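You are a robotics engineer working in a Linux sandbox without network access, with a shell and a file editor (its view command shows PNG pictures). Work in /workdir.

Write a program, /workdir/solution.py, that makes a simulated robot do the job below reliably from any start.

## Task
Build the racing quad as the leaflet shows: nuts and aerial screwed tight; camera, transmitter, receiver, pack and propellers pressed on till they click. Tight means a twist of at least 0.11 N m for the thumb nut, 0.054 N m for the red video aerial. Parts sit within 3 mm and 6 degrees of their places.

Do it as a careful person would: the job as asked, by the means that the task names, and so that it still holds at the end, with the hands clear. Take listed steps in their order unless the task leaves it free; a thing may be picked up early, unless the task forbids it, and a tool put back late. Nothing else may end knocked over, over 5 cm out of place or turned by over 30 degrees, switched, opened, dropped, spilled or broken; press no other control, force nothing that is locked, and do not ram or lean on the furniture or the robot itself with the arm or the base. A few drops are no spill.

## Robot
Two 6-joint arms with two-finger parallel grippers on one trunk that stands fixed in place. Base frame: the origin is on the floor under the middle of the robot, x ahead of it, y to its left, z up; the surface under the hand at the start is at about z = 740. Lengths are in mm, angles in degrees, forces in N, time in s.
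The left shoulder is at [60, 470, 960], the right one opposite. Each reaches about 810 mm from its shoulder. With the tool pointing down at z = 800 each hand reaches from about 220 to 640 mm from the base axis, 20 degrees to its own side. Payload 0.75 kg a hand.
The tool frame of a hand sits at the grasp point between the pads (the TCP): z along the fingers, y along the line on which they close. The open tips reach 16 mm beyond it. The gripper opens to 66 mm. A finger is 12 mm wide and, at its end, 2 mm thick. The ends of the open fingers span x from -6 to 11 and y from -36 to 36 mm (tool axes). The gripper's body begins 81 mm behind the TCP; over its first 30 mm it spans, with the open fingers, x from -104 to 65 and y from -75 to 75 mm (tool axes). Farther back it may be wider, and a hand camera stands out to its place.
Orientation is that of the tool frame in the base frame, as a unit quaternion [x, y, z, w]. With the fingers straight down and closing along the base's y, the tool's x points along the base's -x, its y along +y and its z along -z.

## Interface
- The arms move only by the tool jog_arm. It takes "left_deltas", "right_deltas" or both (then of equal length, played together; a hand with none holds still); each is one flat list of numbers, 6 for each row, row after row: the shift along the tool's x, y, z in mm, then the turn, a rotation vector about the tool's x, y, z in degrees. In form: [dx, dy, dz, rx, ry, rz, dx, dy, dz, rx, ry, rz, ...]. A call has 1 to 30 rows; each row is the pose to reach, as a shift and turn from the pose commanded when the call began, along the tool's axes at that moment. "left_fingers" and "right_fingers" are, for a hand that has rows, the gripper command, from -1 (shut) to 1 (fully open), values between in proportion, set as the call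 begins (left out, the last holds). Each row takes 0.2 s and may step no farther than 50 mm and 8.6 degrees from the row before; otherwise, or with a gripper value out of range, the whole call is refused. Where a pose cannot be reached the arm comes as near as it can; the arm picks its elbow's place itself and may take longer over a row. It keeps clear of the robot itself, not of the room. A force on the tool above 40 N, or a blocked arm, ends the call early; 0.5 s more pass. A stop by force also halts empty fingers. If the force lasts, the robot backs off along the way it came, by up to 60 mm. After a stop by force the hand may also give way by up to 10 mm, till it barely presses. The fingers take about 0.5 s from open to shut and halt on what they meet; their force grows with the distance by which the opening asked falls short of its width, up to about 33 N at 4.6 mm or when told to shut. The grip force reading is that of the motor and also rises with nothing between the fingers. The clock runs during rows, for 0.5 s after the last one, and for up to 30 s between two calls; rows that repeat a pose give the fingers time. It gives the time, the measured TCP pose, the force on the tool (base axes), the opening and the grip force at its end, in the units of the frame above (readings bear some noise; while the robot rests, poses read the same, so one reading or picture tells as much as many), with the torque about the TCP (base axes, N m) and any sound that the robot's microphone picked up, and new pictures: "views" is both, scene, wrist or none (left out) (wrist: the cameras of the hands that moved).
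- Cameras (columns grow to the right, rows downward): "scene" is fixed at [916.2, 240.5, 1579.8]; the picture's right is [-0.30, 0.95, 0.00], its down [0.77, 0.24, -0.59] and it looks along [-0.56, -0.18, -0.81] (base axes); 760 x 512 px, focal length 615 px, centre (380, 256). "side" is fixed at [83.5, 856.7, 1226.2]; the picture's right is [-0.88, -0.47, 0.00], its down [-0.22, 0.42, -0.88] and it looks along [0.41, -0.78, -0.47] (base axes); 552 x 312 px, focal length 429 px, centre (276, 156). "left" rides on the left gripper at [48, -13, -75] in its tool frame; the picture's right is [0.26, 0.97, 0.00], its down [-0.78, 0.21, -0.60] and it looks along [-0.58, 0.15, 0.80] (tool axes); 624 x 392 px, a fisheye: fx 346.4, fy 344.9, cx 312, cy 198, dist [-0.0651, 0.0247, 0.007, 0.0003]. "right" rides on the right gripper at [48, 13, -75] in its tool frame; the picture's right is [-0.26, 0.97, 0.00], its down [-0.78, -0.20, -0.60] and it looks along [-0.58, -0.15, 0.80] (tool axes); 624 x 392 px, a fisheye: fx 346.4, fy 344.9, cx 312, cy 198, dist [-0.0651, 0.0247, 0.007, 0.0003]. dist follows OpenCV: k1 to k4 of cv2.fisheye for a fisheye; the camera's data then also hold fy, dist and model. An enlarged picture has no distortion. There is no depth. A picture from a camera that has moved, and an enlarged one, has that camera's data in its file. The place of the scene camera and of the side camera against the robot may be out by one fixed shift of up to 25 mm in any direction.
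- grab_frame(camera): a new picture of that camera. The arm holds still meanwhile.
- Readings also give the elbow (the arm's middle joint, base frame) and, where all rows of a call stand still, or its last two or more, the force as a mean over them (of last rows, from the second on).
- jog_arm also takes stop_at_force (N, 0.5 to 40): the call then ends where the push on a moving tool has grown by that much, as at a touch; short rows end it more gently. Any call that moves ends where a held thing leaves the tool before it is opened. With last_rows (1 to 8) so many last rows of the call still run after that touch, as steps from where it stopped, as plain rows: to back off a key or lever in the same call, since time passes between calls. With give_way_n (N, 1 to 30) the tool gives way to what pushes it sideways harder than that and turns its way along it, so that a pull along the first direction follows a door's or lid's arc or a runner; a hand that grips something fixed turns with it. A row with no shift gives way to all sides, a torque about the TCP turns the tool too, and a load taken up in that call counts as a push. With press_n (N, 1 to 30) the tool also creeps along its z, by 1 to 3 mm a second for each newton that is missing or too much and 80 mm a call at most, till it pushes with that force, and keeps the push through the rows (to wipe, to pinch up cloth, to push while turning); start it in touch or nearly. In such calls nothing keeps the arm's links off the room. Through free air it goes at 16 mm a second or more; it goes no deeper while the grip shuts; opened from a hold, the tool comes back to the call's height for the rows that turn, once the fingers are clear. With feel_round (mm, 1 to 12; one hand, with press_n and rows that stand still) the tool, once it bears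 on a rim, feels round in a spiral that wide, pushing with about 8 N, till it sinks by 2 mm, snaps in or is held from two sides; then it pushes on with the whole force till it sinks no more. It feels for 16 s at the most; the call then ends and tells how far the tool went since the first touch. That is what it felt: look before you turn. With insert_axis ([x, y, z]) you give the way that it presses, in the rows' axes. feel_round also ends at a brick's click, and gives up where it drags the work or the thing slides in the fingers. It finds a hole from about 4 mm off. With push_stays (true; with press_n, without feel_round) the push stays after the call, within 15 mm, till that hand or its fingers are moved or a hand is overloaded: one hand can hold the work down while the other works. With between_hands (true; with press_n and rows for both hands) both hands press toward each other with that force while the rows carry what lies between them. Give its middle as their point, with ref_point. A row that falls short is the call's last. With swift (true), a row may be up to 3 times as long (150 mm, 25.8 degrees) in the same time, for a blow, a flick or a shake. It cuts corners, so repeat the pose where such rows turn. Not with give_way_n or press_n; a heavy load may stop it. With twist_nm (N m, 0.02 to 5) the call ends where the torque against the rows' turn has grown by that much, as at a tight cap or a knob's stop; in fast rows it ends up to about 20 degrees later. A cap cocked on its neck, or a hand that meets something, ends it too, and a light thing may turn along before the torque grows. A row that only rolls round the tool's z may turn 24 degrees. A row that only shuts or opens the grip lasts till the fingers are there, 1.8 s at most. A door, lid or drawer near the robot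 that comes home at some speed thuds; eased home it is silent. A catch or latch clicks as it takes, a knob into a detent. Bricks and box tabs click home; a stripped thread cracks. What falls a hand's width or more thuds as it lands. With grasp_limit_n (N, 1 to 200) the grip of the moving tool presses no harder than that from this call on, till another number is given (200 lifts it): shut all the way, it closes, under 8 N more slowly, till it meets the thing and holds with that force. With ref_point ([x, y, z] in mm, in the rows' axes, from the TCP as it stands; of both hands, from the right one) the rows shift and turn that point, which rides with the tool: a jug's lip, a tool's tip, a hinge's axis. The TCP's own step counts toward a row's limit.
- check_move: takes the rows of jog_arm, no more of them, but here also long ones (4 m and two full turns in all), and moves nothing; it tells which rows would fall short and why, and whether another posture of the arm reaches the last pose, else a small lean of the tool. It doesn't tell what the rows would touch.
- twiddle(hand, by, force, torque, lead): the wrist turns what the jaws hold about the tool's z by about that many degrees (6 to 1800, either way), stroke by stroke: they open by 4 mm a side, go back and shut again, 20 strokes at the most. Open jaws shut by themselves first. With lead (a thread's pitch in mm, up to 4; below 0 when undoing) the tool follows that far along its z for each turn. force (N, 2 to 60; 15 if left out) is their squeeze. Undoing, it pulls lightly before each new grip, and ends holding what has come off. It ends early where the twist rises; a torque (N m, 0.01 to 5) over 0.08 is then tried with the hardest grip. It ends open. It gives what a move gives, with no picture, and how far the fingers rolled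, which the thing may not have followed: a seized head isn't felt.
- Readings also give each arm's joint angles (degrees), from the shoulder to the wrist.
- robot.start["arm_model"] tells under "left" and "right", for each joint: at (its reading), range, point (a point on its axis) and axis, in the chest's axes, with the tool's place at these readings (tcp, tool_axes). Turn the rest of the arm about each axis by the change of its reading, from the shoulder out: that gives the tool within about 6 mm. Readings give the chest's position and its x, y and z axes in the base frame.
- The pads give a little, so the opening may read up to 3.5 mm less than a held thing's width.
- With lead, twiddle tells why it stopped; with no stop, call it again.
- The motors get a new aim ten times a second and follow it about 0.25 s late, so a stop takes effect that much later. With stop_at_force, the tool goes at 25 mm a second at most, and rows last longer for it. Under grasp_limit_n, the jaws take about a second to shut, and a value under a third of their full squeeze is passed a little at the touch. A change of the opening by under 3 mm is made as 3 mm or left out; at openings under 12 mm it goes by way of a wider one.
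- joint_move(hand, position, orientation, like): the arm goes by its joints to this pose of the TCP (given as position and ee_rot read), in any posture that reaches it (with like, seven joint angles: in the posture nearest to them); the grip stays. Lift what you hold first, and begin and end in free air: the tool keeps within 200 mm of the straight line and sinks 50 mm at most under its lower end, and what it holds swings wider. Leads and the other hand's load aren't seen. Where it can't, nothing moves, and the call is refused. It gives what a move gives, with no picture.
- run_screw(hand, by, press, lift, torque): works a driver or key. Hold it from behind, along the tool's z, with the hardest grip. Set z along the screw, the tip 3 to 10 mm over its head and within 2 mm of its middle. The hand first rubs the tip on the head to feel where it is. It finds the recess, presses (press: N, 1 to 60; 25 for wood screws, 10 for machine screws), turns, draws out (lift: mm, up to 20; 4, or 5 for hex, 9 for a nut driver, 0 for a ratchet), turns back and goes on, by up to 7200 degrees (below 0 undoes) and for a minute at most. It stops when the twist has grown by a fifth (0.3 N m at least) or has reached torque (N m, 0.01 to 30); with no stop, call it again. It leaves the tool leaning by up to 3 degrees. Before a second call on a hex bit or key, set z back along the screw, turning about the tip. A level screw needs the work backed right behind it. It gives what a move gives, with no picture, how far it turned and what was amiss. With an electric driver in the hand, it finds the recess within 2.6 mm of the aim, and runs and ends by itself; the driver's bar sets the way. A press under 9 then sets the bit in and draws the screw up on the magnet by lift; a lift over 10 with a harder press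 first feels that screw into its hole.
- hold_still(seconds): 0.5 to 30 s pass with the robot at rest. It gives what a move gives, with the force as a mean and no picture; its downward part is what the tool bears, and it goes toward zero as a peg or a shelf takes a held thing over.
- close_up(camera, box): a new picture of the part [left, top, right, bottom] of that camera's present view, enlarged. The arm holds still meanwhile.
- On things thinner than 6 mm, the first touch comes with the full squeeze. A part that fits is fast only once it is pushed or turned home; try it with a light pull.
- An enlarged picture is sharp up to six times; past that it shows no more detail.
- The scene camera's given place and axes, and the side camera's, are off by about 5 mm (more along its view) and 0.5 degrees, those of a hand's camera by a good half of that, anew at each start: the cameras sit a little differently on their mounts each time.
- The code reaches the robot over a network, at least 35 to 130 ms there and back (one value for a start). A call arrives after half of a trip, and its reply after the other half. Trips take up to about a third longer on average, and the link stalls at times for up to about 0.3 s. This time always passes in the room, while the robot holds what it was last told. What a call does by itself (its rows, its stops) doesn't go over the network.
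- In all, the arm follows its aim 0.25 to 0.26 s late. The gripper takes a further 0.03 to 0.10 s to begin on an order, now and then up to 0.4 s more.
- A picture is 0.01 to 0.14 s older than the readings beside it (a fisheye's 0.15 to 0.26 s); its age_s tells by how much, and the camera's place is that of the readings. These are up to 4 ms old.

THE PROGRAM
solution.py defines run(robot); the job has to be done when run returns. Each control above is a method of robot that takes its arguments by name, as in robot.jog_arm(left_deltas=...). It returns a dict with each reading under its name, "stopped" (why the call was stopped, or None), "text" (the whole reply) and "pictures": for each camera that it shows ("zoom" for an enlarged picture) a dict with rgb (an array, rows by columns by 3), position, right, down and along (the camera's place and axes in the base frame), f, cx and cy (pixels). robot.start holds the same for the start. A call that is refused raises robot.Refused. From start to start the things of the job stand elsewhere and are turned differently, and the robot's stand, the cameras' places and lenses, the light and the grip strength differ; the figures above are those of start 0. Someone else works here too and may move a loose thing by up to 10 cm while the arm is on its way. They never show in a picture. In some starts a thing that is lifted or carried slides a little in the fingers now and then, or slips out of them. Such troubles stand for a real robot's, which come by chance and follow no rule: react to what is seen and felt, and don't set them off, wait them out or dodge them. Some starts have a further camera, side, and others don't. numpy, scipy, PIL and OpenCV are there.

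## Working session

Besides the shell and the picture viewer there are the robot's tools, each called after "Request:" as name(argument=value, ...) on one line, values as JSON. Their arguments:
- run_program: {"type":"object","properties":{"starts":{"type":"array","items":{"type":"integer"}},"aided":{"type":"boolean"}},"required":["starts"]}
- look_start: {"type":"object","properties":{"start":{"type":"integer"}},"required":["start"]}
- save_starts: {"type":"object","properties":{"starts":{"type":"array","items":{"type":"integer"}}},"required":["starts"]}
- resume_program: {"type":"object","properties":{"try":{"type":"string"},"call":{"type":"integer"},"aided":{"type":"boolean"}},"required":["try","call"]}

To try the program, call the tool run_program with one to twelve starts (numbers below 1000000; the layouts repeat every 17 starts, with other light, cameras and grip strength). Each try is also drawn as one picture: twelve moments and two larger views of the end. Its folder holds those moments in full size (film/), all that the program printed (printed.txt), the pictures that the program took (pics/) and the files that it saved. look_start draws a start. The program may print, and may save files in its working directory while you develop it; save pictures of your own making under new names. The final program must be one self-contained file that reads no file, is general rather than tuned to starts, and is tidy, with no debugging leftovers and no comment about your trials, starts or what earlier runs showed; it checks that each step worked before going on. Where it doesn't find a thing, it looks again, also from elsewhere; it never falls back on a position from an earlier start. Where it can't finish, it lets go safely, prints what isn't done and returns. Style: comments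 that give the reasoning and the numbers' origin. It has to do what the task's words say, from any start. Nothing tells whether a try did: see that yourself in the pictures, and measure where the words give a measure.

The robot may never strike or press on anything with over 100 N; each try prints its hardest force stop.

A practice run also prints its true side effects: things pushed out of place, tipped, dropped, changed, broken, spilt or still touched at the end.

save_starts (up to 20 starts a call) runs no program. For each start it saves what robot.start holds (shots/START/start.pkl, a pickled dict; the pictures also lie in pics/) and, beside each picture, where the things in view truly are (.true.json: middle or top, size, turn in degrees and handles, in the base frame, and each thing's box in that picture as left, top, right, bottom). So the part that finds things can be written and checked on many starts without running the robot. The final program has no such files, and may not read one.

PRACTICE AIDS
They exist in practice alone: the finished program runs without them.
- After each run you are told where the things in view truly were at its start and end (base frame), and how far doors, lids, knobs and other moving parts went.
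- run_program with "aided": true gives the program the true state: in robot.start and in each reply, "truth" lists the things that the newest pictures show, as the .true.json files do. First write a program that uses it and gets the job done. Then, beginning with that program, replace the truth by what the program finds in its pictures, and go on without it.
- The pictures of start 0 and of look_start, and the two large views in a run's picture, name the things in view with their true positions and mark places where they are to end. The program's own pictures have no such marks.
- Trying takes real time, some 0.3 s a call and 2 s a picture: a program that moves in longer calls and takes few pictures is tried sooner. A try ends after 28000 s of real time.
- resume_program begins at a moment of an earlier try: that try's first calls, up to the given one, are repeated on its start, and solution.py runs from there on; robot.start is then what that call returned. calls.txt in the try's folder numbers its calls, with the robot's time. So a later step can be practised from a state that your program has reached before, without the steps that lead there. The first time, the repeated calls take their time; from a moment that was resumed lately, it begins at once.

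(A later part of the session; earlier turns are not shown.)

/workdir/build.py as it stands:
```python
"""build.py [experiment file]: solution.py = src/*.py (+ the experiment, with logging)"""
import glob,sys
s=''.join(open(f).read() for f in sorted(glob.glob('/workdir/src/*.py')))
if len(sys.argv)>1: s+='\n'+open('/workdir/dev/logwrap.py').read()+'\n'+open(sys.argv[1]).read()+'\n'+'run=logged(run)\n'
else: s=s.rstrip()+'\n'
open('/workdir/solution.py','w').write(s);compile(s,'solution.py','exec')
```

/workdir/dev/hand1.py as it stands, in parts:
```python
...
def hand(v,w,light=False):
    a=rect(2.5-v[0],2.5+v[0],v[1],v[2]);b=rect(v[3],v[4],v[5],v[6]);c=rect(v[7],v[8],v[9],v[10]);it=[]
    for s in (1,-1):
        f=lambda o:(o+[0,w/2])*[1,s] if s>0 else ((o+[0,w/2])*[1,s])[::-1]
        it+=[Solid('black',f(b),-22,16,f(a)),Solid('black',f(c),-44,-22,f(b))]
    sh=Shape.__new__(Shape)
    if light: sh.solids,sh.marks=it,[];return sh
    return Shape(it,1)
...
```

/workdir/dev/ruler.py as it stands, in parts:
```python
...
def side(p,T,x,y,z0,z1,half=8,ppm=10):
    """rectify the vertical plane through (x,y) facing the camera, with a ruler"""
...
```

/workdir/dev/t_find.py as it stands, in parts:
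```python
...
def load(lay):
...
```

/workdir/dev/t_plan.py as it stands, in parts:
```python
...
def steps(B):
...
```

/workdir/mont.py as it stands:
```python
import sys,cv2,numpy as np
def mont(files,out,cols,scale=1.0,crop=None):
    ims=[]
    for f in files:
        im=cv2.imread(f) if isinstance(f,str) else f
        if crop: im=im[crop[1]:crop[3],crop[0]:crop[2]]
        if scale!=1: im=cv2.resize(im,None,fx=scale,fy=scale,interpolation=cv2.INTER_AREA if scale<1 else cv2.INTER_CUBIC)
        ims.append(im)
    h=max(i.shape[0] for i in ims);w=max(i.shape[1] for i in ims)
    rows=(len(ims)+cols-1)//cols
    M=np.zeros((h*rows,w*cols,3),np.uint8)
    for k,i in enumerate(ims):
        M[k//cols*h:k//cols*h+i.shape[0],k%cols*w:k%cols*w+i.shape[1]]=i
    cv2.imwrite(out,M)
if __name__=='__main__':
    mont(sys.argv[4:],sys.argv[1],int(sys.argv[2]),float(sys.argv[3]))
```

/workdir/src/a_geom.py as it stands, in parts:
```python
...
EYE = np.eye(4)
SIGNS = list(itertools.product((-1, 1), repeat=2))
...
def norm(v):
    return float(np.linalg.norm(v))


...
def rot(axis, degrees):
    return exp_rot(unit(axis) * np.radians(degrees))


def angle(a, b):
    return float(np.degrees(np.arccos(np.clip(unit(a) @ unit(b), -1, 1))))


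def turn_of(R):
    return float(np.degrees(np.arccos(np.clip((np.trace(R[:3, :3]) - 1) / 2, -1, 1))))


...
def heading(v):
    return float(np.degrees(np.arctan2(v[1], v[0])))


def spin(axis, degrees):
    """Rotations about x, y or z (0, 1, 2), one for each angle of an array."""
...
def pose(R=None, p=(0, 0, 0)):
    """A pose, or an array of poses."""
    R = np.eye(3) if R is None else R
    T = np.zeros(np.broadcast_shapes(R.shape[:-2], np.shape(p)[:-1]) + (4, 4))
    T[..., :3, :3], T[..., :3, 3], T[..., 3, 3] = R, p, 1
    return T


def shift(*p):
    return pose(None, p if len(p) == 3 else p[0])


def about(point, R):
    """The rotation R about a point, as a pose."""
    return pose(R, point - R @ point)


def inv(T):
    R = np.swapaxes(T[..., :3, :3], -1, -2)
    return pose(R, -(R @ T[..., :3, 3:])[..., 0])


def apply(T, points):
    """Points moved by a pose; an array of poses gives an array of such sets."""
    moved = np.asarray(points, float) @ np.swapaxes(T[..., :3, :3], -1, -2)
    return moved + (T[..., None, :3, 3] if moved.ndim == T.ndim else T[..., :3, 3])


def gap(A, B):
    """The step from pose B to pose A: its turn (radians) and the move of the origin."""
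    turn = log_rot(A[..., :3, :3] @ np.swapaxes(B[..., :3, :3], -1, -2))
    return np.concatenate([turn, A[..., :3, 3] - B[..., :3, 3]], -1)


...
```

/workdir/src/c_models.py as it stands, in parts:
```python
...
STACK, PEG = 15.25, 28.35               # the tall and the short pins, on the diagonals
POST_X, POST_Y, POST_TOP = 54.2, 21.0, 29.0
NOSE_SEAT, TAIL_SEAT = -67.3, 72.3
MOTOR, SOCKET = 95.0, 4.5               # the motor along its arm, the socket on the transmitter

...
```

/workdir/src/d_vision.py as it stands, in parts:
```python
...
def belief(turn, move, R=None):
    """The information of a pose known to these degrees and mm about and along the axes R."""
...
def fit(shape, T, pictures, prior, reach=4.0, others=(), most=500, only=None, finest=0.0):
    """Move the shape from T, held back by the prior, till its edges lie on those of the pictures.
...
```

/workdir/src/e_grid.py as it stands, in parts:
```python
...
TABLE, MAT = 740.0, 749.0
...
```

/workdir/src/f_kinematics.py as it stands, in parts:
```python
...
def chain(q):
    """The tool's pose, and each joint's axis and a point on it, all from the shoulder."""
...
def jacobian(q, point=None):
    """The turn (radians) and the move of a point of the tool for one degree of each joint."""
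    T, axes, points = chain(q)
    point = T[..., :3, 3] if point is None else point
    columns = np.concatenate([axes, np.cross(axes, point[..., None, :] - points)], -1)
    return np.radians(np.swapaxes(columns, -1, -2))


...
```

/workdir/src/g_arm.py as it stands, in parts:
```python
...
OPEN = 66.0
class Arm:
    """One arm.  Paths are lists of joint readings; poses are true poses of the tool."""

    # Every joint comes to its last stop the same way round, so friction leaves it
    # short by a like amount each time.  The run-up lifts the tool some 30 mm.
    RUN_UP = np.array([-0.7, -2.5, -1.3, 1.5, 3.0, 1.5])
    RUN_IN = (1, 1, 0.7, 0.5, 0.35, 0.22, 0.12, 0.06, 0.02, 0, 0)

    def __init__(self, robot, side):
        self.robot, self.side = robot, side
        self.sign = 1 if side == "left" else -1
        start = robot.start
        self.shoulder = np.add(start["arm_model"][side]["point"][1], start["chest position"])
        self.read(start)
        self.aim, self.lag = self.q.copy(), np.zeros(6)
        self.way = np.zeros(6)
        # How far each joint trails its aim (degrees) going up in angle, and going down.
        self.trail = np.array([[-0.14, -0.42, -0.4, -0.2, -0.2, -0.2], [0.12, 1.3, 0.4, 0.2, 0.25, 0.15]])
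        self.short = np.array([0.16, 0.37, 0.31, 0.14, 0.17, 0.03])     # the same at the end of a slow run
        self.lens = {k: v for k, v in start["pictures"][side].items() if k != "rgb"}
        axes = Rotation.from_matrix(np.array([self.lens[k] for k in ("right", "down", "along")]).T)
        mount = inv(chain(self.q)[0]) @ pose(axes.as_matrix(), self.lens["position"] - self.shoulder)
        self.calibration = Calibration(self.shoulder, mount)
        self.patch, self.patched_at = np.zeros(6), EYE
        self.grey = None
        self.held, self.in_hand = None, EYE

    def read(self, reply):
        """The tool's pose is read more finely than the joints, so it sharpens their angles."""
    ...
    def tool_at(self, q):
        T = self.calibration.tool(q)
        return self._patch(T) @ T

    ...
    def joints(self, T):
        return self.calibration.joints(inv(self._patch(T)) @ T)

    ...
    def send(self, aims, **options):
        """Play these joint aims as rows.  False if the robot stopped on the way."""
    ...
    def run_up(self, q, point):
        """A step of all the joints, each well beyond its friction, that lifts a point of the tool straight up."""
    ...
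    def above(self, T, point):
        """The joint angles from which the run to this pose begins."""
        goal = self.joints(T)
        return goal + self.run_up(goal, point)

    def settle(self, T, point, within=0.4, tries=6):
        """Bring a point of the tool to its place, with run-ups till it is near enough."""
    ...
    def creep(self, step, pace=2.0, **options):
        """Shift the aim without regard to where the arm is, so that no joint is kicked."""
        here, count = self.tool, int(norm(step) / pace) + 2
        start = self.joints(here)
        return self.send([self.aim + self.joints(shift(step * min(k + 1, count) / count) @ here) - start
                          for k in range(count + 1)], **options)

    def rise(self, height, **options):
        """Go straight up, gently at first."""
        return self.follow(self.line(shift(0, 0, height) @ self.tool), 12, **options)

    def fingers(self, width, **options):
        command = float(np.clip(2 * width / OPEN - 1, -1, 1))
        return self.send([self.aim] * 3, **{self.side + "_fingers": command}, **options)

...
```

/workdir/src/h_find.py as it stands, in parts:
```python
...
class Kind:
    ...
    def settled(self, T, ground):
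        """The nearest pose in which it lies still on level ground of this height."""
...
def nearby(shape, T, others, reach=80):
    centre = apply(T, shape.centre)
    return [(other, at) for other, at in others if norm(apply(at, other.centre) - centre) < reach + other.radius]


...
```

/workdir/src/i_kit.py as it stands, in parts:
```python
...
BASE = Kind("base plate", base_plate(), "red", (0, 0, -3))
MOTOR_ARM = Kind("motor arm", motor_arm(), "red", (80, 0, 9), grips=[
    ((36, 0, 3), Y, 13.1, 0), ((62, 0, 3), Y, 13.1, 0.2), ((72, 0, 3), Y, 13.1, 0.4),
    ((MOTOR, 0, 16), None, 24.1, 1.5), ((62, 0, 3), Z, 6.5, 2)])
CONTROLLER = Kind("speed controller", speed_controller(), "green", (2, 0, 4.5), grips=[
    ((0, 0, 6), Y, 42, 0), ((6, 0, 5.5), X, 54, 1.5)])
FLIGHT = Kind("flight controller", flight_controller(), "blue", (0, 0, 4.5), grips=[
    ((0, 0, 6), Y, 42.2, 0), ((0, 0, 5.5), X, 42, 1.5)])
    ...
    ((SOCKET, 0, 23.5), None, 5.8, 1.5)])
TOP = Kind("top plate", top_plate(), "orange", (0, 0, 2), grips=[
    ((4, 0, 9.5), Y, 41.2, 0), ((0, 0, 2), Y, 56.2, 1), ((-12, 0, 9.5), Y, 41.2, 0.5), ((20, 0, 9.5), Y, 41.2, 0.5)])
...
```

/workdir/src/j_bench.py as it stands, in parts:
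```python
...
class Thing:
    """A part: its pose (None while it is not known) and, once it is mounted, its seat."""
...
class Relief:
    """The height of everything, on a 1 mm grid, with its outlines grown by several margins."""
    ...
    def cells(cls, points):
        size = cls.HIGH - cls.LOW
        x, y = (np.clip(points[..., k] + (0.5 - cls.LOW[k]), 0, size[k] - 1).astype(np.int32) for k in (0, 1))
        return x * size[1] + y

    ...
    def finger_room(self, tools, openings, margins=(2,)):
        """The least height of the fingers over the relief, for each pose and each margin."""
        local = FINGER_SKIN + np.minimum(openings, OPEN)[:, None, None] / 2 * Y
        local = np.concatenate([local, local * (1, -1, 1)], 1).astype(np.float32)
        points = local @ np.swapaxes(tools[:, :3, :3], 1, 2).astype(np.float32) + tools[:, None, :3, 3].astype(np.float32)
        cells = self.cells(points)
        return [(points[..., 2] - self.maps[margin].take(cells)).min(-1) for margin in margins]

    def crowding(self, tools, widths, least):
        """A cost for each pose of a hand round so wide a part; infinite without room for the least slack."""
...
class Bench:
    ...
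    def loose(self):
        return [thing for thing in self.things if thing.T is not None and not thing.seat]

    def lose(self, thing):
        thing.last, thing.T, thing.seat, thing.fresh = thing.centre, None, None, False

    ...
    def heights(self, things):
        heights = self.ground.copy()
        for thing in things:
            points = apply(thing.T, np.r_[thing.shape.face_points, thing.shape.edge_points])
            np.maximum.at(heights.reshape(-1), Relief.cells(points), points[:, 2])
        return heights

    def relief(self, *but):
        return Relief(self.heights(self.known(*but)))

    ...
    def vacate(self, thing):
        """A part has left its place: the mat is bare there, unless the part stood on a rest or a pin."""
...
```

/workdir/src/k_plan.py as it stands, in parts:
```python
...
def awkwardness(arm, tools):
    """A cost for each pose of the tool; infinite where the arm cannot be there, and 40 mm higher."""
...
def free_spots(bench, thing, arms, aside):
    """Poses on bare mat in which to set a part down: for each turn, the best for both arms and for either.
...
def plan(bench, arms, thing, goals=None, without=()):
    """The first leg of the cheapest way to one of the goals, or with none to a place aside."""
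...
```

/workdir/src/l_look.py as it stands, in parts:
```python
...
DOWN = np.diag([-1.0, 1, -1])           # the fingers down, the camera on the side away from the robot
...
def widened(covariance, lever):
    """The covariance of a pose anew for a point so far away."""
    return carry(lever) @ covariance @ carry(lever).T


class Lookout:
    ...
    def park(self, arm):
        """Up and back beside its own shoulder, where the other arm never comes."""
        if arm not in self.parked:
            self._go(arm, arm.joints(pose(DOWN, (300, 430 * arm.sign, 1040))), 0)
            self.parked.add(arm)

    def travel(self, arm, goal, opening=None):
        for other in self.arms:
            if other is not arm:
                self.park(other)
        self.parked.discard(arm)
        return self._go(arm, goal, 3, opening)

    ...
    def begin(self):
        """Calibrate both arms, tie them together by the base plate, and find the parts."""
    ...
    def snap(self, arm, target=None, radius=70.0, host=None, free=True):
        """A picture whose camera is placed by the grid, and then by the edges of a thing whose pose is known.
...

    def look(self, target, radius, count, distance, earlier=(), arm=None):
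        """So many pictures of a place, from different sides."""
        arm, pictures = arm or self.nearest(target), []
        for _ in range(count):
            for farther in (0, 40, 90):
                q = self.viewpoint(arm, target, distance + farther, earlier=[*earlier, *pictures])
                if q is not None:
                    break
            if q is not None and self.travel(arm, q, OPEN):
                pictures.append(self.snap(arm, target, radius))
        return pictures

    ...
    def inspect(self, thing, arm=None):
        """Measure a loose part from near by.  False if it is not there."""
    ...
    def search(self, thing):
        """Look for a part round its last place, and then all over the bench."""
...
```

```bash
cd /workdir && cat > src/m_handle.py <<'E'
# ============================================================================
# Taking parts up, setting them down and putting them on their seats.
# ============================================================================
class Seat:
    """Where a part goes on its host, and how it is fixed there: 'lay', 'click' or 'screw'.

    'entry' is how far above its place the part first meets its pins or guides;
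    'keys' are the points of its foot that have to meet them.
    """

    def __init__(self, name, kind, host, at, entry, way, keys=((0, 0, 0),)):
        self.name, self.kind, self.host, self.at = name, kind, host, at
        self.entry, self.way, self.keys = entry, way, np.array(keys, float)
        self.part = None

    def goals(self):
        """Every pose in which the part is right."""
        turns = 24 if self.kind in (PURPLE, GREEN) else max(self.kind.turns, 1)
        ways = [EYE, NUT.likes[1]] if self.kind is NUT else pose(spin(2, np.arange(turns) * 360 / turns))
        return self.host.T @ self.at @ np.array(ways)

    def misses(self, T, goal):
        """How far each key is from its place, in the host's axes; a round part's turn does not count."""
        return (apply(T, self.keys) - apply(goal, self.keys)) @ self.host.T[:3, :3]


class Hands(Lookout):
    """The skills of the hands."""

    def holding(self, arm):
        """The pads give, so the opening reads up to 3.5 mm less than the part is wide."""
        return -4.6 < arm.width - arm.held_width < 3

    def weigh(self, arm, picture, doubt=1.0):
        """Measure how the held part sits in the hand.  False if the picture does not show it there."""
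        thing, tool = arm.held, picture.camera @ inv(arm.mount)
        others = nearby(thing.shape, tool @ arm.in_hand, self.bench.others(thing))

        def fitted(in_hand, scale):
            T = tool @ in_hand
            # The pads fix it across the fingers; along them it may slide, and it may turn between them.
            covariance = np.linalg.inv(belief(np.array([1, 2, 1]) * scale, np.array([0.8, 0.3, 0.8]) * scale, tool[:3, :3]))
            prior = np.linalg.inv(widened(covariance, apply(T, thing.shape.centre) - apply(tool, PAD)))
            return fit(thing.shape, T, [picture], prior, min(2.5 * scale, 6), others, 900)

        found = fitted(arm.in_hand, doubt)
        if found.quality < 0.5:
            slid = [about(PAD, rot(Y, turn)) @ shift(x, 0, z) @ arm.in_hand for turn, x, z in (
                (0, 0, 0), (12, 0, 0), (-12, 0, 0), (0, 0, 4), (0, 4, 0), (0, -4, 0))]
            found = max([found] + [fitted(T, 2.5) for T in slid], key=lambda one: one.quality)
        if found.quality > 0.3:
            arm.in_hand = inv(tool) @ found.T
        note(what='weigh', q=found.quality, n=picture.n, T=found.T, kind=thing.kind.name, in_hand=arm.in_hand)
        return found.quality > 0.3

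    def snap_held(self, arm, seat=None, doubt=1.0, free=True):
        """A picture of the held part, and of its seat if it is near."""
        T, shape = arm.tool @ arm.in_hand, arm.held.shape
        middle = apply(T, shape.centre if seat is None else (shape.centre + seat.keys[0]) / 2)
        picture = self.snap(arm, middle, max(shape.radius + 15, 60), seat and seat.host, free)
        return self.holding(arm) and self.weigh(arm, picture, doubt)

    def release(self, arm):
        """Open, no wider than there is room, and go straight up."""
        thing = arm.held
        thing.T = arm.tool @ arm.in_hand
        arm.fingers(self.bench.relief(thing).opening(arm.tool, max(arm.held_width, arm.width), 1.5))
        arm.held = None
        arm.rise(40)

    def pick(self, thing, plan):
        """Take a part up.  False if it has moved, or the fingers did not get it."""
        arm, grips = plan.arm, thing.kind.grips
        width, grip = grips.widths[plan.grip], grips.tools[plan.grip]
        tool = plan.start @ grip
        opening = self.bench.relief(thing).opening(tool, width + 0.6 * turn_of(inv(thing.T) @ plan.start), 3)
        if not self.travel(arm, arm.above(tool, PAD), opening):
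            return False
        seen = self.snap(arm, thing.centre, max(thing.shape.radius + 15, 60), thing).host
        note(what='hover', q=seen.quality, off=gap(seen.T, thing.T))
        if seen.quality < 0.3:
            return False
        if not arm.settle(tool, PAD, 0.9, 3):
            thing.failed.append(grip)
            arm.rise(40)
            return False
        arm.held, arm.held_width = thing, width
        arm.in_hand = inv(arm.tool) @ plan.start
        arm.in_hand[1, 3] = inv(grip)[1, 3]
        arm.fingers(0)
        note(what='grip', width=arm.width, expected=width)
        if not self.holding(arm):
            thing.failed.append(grip)
            arm.fingers(opening)
            arm.held = None
            arm.rise(40)
            return False
        self.bench.vacate(thing)
        arm.rise(35)
        self.snap_held(arm, doubt=2)
        return True

    def set_down(self, arm, tool):
        """Stand the held part on the mat, with the tool turned and placed about like this."""
        thing = arm.held
        for last in (False, True):
            T = shift(0, 0, MAT + 0.2 - apply(tool @ arm.in_hand, thing.shape.vertices)[:, 2].min()) @ tool
            T = shift(0, 0, max(0.3 - self.bench.relief(thing).finger_room(T[None], np.array([arm.width]))[0][0], 0)) @ T
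            if last:
                arm.settle(T, PAD, 1.2, 1)
            elif not self.travel(arm, arm.above(T, PAD)) or not self.snap_held(arm):
                return False
        self.release(arm)
        thing.T = thing.kind.settled(thing.T, MAT)
        return True

    def aim(self, arm, seat, goal, offset):
        """Bring the held part just over its pins, checking by pictures till it is right to half a millimetre."""
        hover = shift((seat.entry + 3) * seat.host.T[:3, 2] + offset) @ goal
        for k in range(5):
            if not arm.settle(hover @ inv(arm.in_hand), apply(arm.in_hand, seat.keys[0])) \
                    or not self.snap_held(arm, seat, 0.6):
                return False
            misses = seat.misses(arm.tool @ arm.in_hand, hover)
            note(what='aim', misses=misses, k=k)
            if np.linalg.norm(misses[:, :2], axis=1).max() < 0.55 + 0.12 * k:
                break
        return True

    def height(self, arm, seat, goal):
        """How far the held part's highest key is above its place."""
        return seat.misses(arm.tool @ arm.in_hand, goal)[:, 2].max()

    def engage(self, arm, seat, goal):
        """Get the held part onto its pins.  After a miss it tries again, a little to one side."""
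        up = seat.host.T[:3, 2]
        depth = min(seat.entry, 6)
        start = shift((seat.entry + 3) * up) @ goal @ inv(arm.in_hand)
        if not self.travel(arm, arm.above(start, apply(arm.in_hand, seat.keys[0]))) or not self.snap_held(arm, seat):
            return False
        for attempt in range(6):
            offset = rot(Z, 137 * attempt) @ X * 0.35 * np.sqrt(max(attempt - 1, 0))
            if not self.aim(arm, seat, goal, offset):
                return False
            arm.creep(-up * (self.height(arm, seat, goal) - seat.entry + depth))
            by_reading = self.height(arm, seat, goal)
            if not self.snap_held(arm, seat, 1.5, False):
                return False
            note(what='engage', misses=seat.misses(arm.tool @ arm.in_hand, goal), reading=by_reading, force=arm.force)
            if self.height(arm, seat, goal) < seat.entry - 0.45 * depth:
                return True
            arm.rise(12)
        return False

    def press(self, arm, point, forces):
        """Push straight down at a point of the tool, harder and harder, till something clicks."""
        rest, last, heard = arm.aim.copy(), 0.0, False
        for force in forces:
            heard = not arm.send([rest + arm.flex(-f * Z, point) for f in (*np.linspace(last, force, 5)[1:], force, force)])
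            heard, last = "click" in arm.reply["text"], force
            note(what='press', force=force, read=arm.force, heard=heard, at=apply(arm.tool, point))
            if heard or arm.reply["stopped"]:
                break
        if not arm.reply["stopped"]:
            arm.send([rest + arm.flex(-f * Z, point) for f in np.linspace(last, 0, 4)[1:]])
        return heard

    def mount(self, arm, seat, goal):
        """Put the held part on its seat and let go.  False if it is still in the hand, or was lost."""
        if not self.engage(arm, seat, goal):
            return False
        up, thing = seat.host.T[:3, 2], arm.held
        for push in (0.5, 2, 4):
            arm.creep(-up * (self.height(arm, seat, goal) + push), 2.5)
            self.snap_held(arm, seat, 1.5, False)
            note(what='down', misses=seat.misses(arm.tool @ arm.in_hand, goal), force=arm.force)
            if self.height(arm, seat, goal) < 1.2 or seat.way != "lay":
                break
        if seat.way == "click":
            thing.clicked = self.press(arm, PAD, (6, 12, 18, 24, 30))
        self.release(arm)
        return True

    def check(self, thing, seat):
        """Look at a part that was put on its seat: its offset in the host's axes, and its turn from its place."""
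        goal = min(seat.goals(), key=lambda goal: turn_of(inv(goal) @ thing.T))
        radius = max(thing.shape.radius + 20, 70)
        pictures = self.look(thing.centre, radius, 2, max(165, 2.2 * radius), host=seat.host)
        others = nearby(thing.shape, goal, self.bench.others(thing))
        found = max((fit(thing.shape, T, pictures, belief(3, 2), 3, others, 900) for T in (goal, thing.T)),
                    key=lambda one: one.quality)
        thing.T = found.T
        note(what='check', q=found.quality, misses=seat.misses(found.T, goal), turn=turn_of(inv(goal) @ found.T))
        return found.quality > 0.35 and np.abs(seat.misses(found.T, goal)).max() < 1.8 \
            and angle(found.T[:3, 2], goal[:3, 2]) < 4


E
cat > src/n_build.py <<'E'
# ============================================================================
# The leaflet's steps.
# ============================================================================
def corners(x, y):
    return [(0, 0, 0)] + [(sx * x, sy * y, 0) for sx, sy in SIGNS]


class Builder(Hands):
    """Takes the steps in their order, and gets each part to its seat by whatever legs it needs."""

    def seats(self):
        """The seats in the leaflet's order; a host is mounted before the parts that go on it."""
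        base = self.bench.base
        arms = [Seat("motor arm", MOTOR_ARM, base, pose(rot(Z, heading((sx, sy))), (sx * STACK, sy * STACK, 0)),
                     27, "lay", [(0, 0, 0), (18.5, 0, 0)]) for sx, sy in SIGNS]
        top = Seat("top plate", TOP, base, shift(0, 0, POST_TOP), 12, "lay", corners(POST_X, POST_Y))
        video = Seat("transmitter", TRANSMITTER, base, shift(TAIL_SEAT, 0, 0), 7, "click", corners(11, 12))
        return arms + [
            Seat("speed controller", CONTROLLER, base, shift(0, 0, 5), 22, "lay", corners(STACK, STACK)),
            Seat("flight controller", FLIGHT, base, shift(0, 0, 14), 13, "lay", corners(STACK, STACK)),
            video, Seat("camera", CAMERA, base, shift(NOSE_SEAT, 0, 0), 6, "click", corners(9.5, 9.5)), top]

    def drop_off(self, arm):
        """Get rid of a part that cannot go where it was meant to, or note that it has slipped out."""
        thing = arm.held
        if self.holding(arm):
            arm.rise(20)
            thing.T = arm.tool @ arm.in_hand
            spots = free_spots(self.bench, thing, self.arms, False)
            tools = spots @ inv(arm.in_hand)
            costs = awkwardness(arm, tools) + np.linalg.norm(tools[:, :3, 3] - arm.tool[:3, 3], axis=1) / 200 \
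                + self.bench.relief(thing).crowding(shift(0, 0, 3) @ tools, np.full(len(tools), arm.held_width), 1)
            if np.isfinite(costs).any() and self.set_down(arm, tools[costs.argmin()]):
                return
        thing.T = arm.tool @ arm.in_hand
        self.bench.lose(thing)
        arm.held = None
        arm.fingers(OPEN)
        arm.rise(30)

    def locate(self, thing):
        """Make sure where a loose part is, searching for it if need be."""
        for _ in range(3):
            if thing.T is None and not self.search(thing):
                return False
            if self.inspect(thing):
                return True
        return False

    def put_aside(self, thing):
        print("aside", thing.kind.name)
        for _ in range(3):
            leg = self.locate(thing) and plan(self.bench, self.arms, thing)
            if leg and self.pick(thing, leg):
                if self.set_down(leg.arm, leg.goal @ thing.kind.grips.tools[leg.grip]):
                    return True
                self.drop_off(leg.arm)
        return False

    def clear_site(self, seats):
        """Move the loose parts that lie where a motor arm is to go, or too near it to be picked up later."""
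        bench = self.bench
        site = Relief(bench.heights([Thing(MOTOR_ARM, seat.goals()[0]) for seat in seats]) - bench.ground)
        for thing in bench.loose():
            if site.maps[16].take(Relief.cells(apply(thing.T, thing.shape.edge_points))).max() > 0:
                self.put_aside(thing)

    def uncover(self, thing):
        """Move what lies on a part; or, if it is nowhere to be seen, a part that is propped up on something."""
        bench = self.bench
        for other in sorted(bench.loose(), key=lambda other: -other.shape.radius):
            if other is thing or other.kind not in (TOP, PACK, MOTOR_ARM, CONTROLLER, FLIGHT):
                continue
            if thing.T is None:
                covers = other.kind is TOP and (other.T[2, 2] < 0.9995 or not other.fresh)
            else:
                over = Relief(bench.heights([other])).maps[2]
                points = apply(thing.T, thing.shape.face_points)
                covers = (over.take(Relief.cells(points)) > points[:, 2].max()).mean() > 0.12
            if covers:
                place = other.centre
                if self.put_aside(other) and thing.T is None:
                    thing.last = place
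                return

    def choose(self, seat):
        """Of the loose parts of the seat's kind, the one that is easiest to bring."""
        parts = [thing for thing in self.bench.things if thing.kind is seat.kind and not thing.seat]
        seen = [thing for thing in parts if thing.T is not None]
        if len(seen) < 2:
            return (seen or parts)[0]
        legs = [plan(self.bench, self.arms, thing, seat.goals()) for thing in seen]
        return seen[int(np.argmin([leg.cost if leg else np.inf for leg in legs]))]

    def fill(self, seat):
        """Bring a part to a seat and check that it sits there."""
        thing, troubles = self.choose(seat), 0
        for _ in range(12):
            if troubles > 5:
                break
            self.uncover(thing)
            leg = self.locate(thing) and plan(self.bench, self.arms, thing, seat.goals())
            print(seat.name, leg and (leg.arm.side, round(leg.cost, 1), leg.direct, round(self.arms[0].reply['time_s'])))
            if not leg or not self.pick(thing, leg):
                troubles += 1
                continue
            arm, grip = leg.arm, thing.kind.grips.tools[leg.grip]
            if not (self.mount(arm, seat, leg.goal) if leg.direct else self.set_down(arm, leg.goal @ grip)):
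                troubles += 1
                thing.failed.append(grip)
                self.drop_off(arm)
            elif leg.direct:
                if self.check(thing, seat):
                    thing.seat, seat.part = seat, thing
                    return True
                troubles += 1
        return False


E
python3 - <<'E'
p='/workdir/src/g_arm.py';s=open(p).read()
s=s.replace('''    def rise(self''','''    def flex(self, force, point):
        """How far the aims must lead the joints for a point of the tool to push with this force."""
        return np.degrees(np.degrees(jacobian(self.q, apply(chain(self.q)[0], point))[3:].T @ force) / 1000 / self.STIFFNESS)

    def rise(self''')
s=s.replace('''    RUN_IN = (''','''    STIFFNESS = np.array([330, 330, 330, 150, 150, 150])    # N m a radian, from pressing on the bench
    RUN_IN = (''')
s=s.replace("self.held, self.in_hand = None, EYE","self.held, self.held_width, self.in_hand = None, 0.0, EYE")
open(p,'w').write(s)
p='/workdir/src/l_look.py';s=open(p).read()
s=s.replace("def look(self, target, radius, count, distance, earlier=(), arm=None):","def look(self, target, radius, count, distance, earlier=(), arm=None, host=None):").replace("pictures.append(self.snap(arm, target, radius))","pictures.append(self.snap(arm, target, radius, host))")
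open(p,'w').write(s)
E
cat > dev/logwrap.py <<'E'
import pickle as _pickle, time as _time, traceback as _tb
LOG=[];_R=[None]
def _f(v):
    return np.round(v,2).tolist() if isinstance(v,(np.ndarray,float,np.floating)) else v
def note(**k):
    LOG.append(dict(k='note',call=_R[0].n,tag=TAG[0],**k))
class _Robot:
    def __init__(s,r): s._r=r;s.start=r.start;s.Refused=r.Refused;s.n=0
    def __getattr__(s,name):
        f=getattr(s._r,name)
        def g(**kw):
            s.n+=1;r=f(**kw)
            e={k:v for k,v in r.items() if k!='pictures' and 'chest' not in k}
            LOG.append(dict(k='call',n=s.n,name=name,kw=kw,r=e))
            if r.get('stopped'): print(f'[{s.n}] STOPPED',r['stopped'][:90])
            for l in r['text'].split('\n'):
                if not l.startswith(('left','right','chest','time')) and name!='close_up' and not r.get('stopped'): print(f'[{s.n}]',l[:100])
            return r
        return g
_zoom,_send=Arm.zoom,Arm.send
def _z(s,*a,**k):
    p=_zoom(s,*a,**k);p.n=s.robot.n;LOG.append(dict(k='pic',n=p.n,side=s.side,q=s.q,width=s.width,pic=p,tag=TAG[0],mount=s.mount));_old.append(LOG[-1])
    while len(_old)>24: _freeze(_old.pop(0))
    return p
def _freeze(l):
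    p=l.pop('pic');l.update(camera=p.camera,f=p.f,cx=p.middle[0],cy=p.middle[1],grey=p.grey,blockers=[b[1] for b in p.blockers])
    if hasattr(p,'host'): l['host']=(p.host.T,p.host.edges,p.host.quality)
def _s(s,aims,**k):
    q0=s.q;r=_send(s,aims,**k);LOG.append(dict(k='send',n=s.robot.n,side=s.side,q0=q0,q=s.q,aim=np.array(aims[-1]),way=s.way.copy(),tool=s.tool,force=s.force,width=s.width,tag=TAG[0],t=s.reply['time_s'],by=_tb.extract_stack(limit=2)[0].name));return r
Arm.zoom,Arm.send=_z,_s
TAG=[''];_old=[]
_G={k:v for k,v in globals().items() if isinstance(v,Kind)};_G.update({k+'.shape':v.shape for k,v in _G.items()})
class _P(_pickle.Pickler):
    def persistent_id(s,o):
        if o is _R[0]: return 'robot'
        return next((k for k,v in _G.items() if v is o),None) if isinstance(o,(Kind,Shape)) else None
    def reducer_override(s,o):
        if isinstance(o,type) and globals().get(o.__name__) is o and o.__name__ in _MINE: return eval,(f'__import__("builtins")._CLS["{o.__name__}"]',)
        return NotImplemented
class _U(_pickle.Unpickler):
    def persistent_load(s,k): return _R[0] if k=='robot' else _G[k]
_MINE={k:v for k,v in globals().items() if isinstance(v,type) and v.__module__==Arm.__module__}
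import builtins as _b,gzip as _gz;_b._CLS=_MINE
def checkpoint(state,name):
    with _gz.open(f'ckpt_{_R[0].n}.pkl','wb',1) as f: _P(f).dump(state)
    B=state[0].bench;note(what='state',name=name,things=[(t.kind.name,t.T,bool(t.seat)) for t in [B.base]+B.things])
    _pickle.dump([l for l in LOG if 'pic' not in l],open('log.pkl','wb'))
def restore(path):
    _R[0].n=int(path.split('_')[-1][:-4]);return _U(_gz.open(path)).load()
np.set_printoptions(precision=2,suppress=True,linewidth=200)
def logged(run):
    def r(robot):
        _R[0]=_Robot(robot)
        try: run(_R[0])
        except Exception: print(_tb.format_exc())
        finally:
            for l in _old: _freeze(l)
            _pickle.dump(LOG,open('log.pkl','wb'));print('cpu',round(_time.process_time()),'MB',__import__('resource').getrusage(0).ru_maxrss//1000)
    return r
E
cat > exp/e16.py <<'E'
def run(robot):
    b=Builder(robot);TAG[0]='begin'
    if not b.begin(): return print('no begin')
    print('missing',[t.kind.name for t in b.bench.things if t.T is None])
    seats=b.seats();checkpoint((b,seats),'begin');TAG[0]='clear';b.clear_site(seats[:4])
    for s in seats[:6]:
        TAG[0]=s.name;ok=b.fill(s);print(s.name,'OK' if ok else 'FAILED');checkpoint((b,seats),s.name)
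        if not ok: break
    for a in b.arms: b.park(a)
E
python3 build.py exp/e16.py && cat > /tmp/t.py <<'E'
exec(open('/workdir/dev/lib.py').read())
class R: start=pickle.load(open('shots/3/start.pkl','rb'))
a=Arm(R,'left')
for p,lean in (((480,100,770),0),((560,0,770),30),((300,400,750),0),((560,0,770),-30)):
  for yaw in (-60,0,90):
    T=pose(rot(Z,-45)@rot(Y,-abs(lean))@rot(Z,yaw+180*(lean<0))@DOWN,p);q=a.joints(T);d=a.run_up(q,PAD);print(q.round(),d,apply(a.tool_at(q+d),PAD)-apply(T,PAD),a.flex(-10*Z,PAD))
E
python3 /tmp/t.py
```

```text
[-41.  55.  56.   0.  68.  64.] [-0.59 -2.5  -1.3   1.67  4.39  1.5 ] [-0.51  0.66 31.02] [ 0.    0.71  0.51  0.01 -0.02 -0.  ]
[-41.  55.  56.   0.  68.   4.] [-0.6  -2.5  -1.3   1.67  4.36  1.5 ] [-0.51  0.65 30.98] [ 0.    0.71  0.51  0.01 -0.02 -0.  ]
[-41.  55.  56.   0.  68. -86.] [-0.59 -2.5  -1.3   1.68  4.33  1.5 ] [-0.5   0.65 30.88] [ 0.    0.71  0.51  0.01 -0.02 -0.  ]
[-43.  66.  40.  -1.  44.  63.] [ 0.41 -2.5  -1.3  -1.79  4.64  1.5 ] [-0.88  0.35 30.86] [ 0.    0.71  0.51  0.01 -0.02 -0.  ]
[-43.  66.  40.  -1.  44.   3.] [-0.37 -2.5  -1.3   1.83  4.6   1.5 ] [-0.38  0.87 30.75] [ 0.    0.71  0.51  0.01 -0.02 -0.  ]
[-43.  66.  40.  -1.  44. -87.] [ 0.4  -2.5  -1.3  -1.78  4.63  1.5 ] [-0.89  0.35 30.95] [ 0.    0.71  0.51  0.01 -0.02 -0.  ]
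[-16.  17. 142.   0.  21.  89.] [-0.53 -2.5  -1.3   1.73  5.68  1.5 ] [-0.14  0.62 13.84] [ 0.    0.71  0.51  0.01 -0.02 -0.  ]
[-16.  17. 142.   0.  21.  29.] [-0.55 -2.5  -1.3   1.71  5.65  1.5 ] [-0.13  0.61 13.89] [ 0.    0.71  0.51  0.01 -0.02 -0.  ]
[-16.  17. 142.   0.  21. -61.] [-0.54 -2.5  -1.3   1.73  5.6   1.5 ] [-0.13  0.61 13.81] [ 0.    0.71  0.51  0.01 -0.02 -0.  ]
[ -43.   66.   40.   -1.   44. -117.] [ 0.4  -2.5  -1.3  -1.78  4.64  1.5 ] [-0.89  0.35 30.92] [ 0.    0.71  0.51  0.01 -0.02 -0.  ]
[ -43.   66.   40.   -1.   44. -177.] [ 0.4  -2.5  -1.3  -1.78  4.64  1.5 ] [-0.89  0.35 30.85] [ 0.    0.71  0.51  0.01 -0.02 -0.  ]
[-43.  66.  40.  -1.  44.  93.] [ 0.41 -2.5  -1.3  -1.78  4.65  1.5 ] [-0.88  0.34 30.83] [ 0.    0.71  0.51  0.01 -0.02 -0.  ]
```

```bash
cd /workdir && wc -l src/*.py && cat exp/e16.py && cat dev/logwrap.py
```

```text
   126 src/a_geom.py
   194 src/b_shape.py
   139 src/c_models.py
   275 src/d_vision.py
   115 src/e_grid.py
   146 src/f_kinematics.py
   218 src/g_arm.py
   300 src/h_find.py
    70 src/i_kit.py
   170 src/j_bench.py
   125 src/k_plan.py
   271 src/l_look.py
   197 src/m_handle.py
   119 src/n_build.py
  2465 total
def run(robot):
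    b=Builder(robot);TAG[0]='begin'
    if not b.begin(): return print('no begin')
    print('missing',[t.kind.name for t in b.bench.things if t.T is None])
    seats=b.seats();checkpoint((b,seats),'begin');TAG[0]='clear';b.clear_site(seats[:4])
    for s in seats[:6]:
        TAG[0]=s.name;ok=b.fill(s);print(s.name,'OK' if ok else 'FAILED');checkpoint((b,seats),s.name)
        if not ok: break
    for a in b.arms: b.park(a)
import pickle as _pickle, time as _time, traceback as _tb
LOG=[];_R=[None]
def _f(v):
    return np.round(v,2).tolist() if isinstance(v,(np.ndarray,float,np.floating)) else v
def note(**k):
    LOG.append(dict(k='note',call=_R[0].n,tag=TAG[0],**k))
class _Robot:
    def __init__(s,r): s._r=r;s.start=r.start;s.Refused=r.Refused;s.n=0
    def __getattr__(s,name):
        f=getattr(s._r,name)
        def g(**kw):
            s.n+=1;r=f(**kw)
            e={k:v for k,v in r.items() if k!='pictures' and 'chest' not in k}
            LOG.append(dict(k='call',n=s.n,name=name,kw=kw,r=e))
            if r.get('stopped'): print(f'[{s.n}] STOPPED',r['stopped'][:90])
            for l in r['text'].split('\n'):
                if not l.startswith(('left','right','chest','time')) and name!='close_up' and not r.get('stopped'): print(f'[{s.n}]',l[:100])
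            return r
        return g
_zoom,_send=Arm.zoom,Arm.send
def _z(s,*a,**k):
    p=_zoom(s,*a,**k);p.n=s.robot.n;LOG.append(dict(k='pic',n=p.n,side=s.side,q=s.q,width=s.width,pic=p,tag=TAG[0],mount=s.mount));_old.append(LOG[-1])
    while len(_old)>24: _freeze(_old.pop(0))
    return p
def _freeze(l):
    p=l.pop('pic');l.update(camera=p.camera,f=p.f,cx=p.middle[0],cy=p.middle[1],grey=p.grey,blockers=[b[1] for b in p.blockers])
    if hasattr(p,'host'): l['host']=(p.host.T,p.host.edges,p.host.quality)
def _s(s,aims,**k):
    q0=s.q;r=_send(s,aims,**k);LOG.append(dict(k='send',n=s.robot.n,side=s.side,q0=q0,q=s.q,aim=np.array(aims[-1]),way=s.way.copy(),tool=s.tool,force=s.force,width=s.width,tag=TAG[0],t=s.reply['time_s'],by=_tb.extract_stack(limit=2)[0].name));return r
Arm.zoom,Arm.send=_z,_s
TAG=[''];_old=[]
_G={k:v for k,v in globals().items() if isinstance(v,Kind)};_G.update({k+'.shape':v.shape for k,v in _G.items()})
class _P(_pickle.Pickler):
    def persistent_id(s,o):
        if o is _R[0]: return 'robot'
        return next((k for k,v in _G.items() if v is o),None) if isinstance(o,(Kind,Shape)) else None
    def reducer_override(s,o):
        if isinstance(o,type) and globals().get(o.__name__) is o and o.__name__ in _MINE: return eval,(f'__import__("builtins")._CLS["{o.__name__}"]',)
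        return NotImplemented
class _U(_pickle.Unpickler):
    def persistent_load(s,k): return _R[0] if k=='robot' else _G[k]
_MINE={k:v for k,v in globals().items() if isinstance(v,type) and v.__module__==Arm.__module__}
import builtins as _b,gzip as _gz;_b._CLS=_MINE
def checkpoint(state,name):
    with _gz.open(f'ckpt_{_R[0].n}.pkl','wb',1) as f: _P(f).dump(state)
    B=state[0].bench;note(what='state',name=name,things=[(t.kind.name,t.T,bool(t.seat)) for t in [B.base]+B.things])
    _pickle.dump([l for l in LOG if 'pic' not in l],open('log.pkl','wb'))
def restore(path):
    _R[0].n=int(path.split('_')[-1][:-4]);return _U(_gz.open(path)).load()
np.set_printoptions(precision=2,suppress=True,linewidth=200)
def logged(run):
    def r(robot):
        _R[0]=_Robot(robot)
        try: run(_R[0])
        except Exception: print(_tb.format_exc())
        finally:
            for l in _old: _freeze(l)
            _pickle.dump(LOG,open('log.pkl','wb'));print('cpu',round(_time.process_time()),'MB',__import__('resource').getrusage(0).ru_maxrss//1000)
    return r
```

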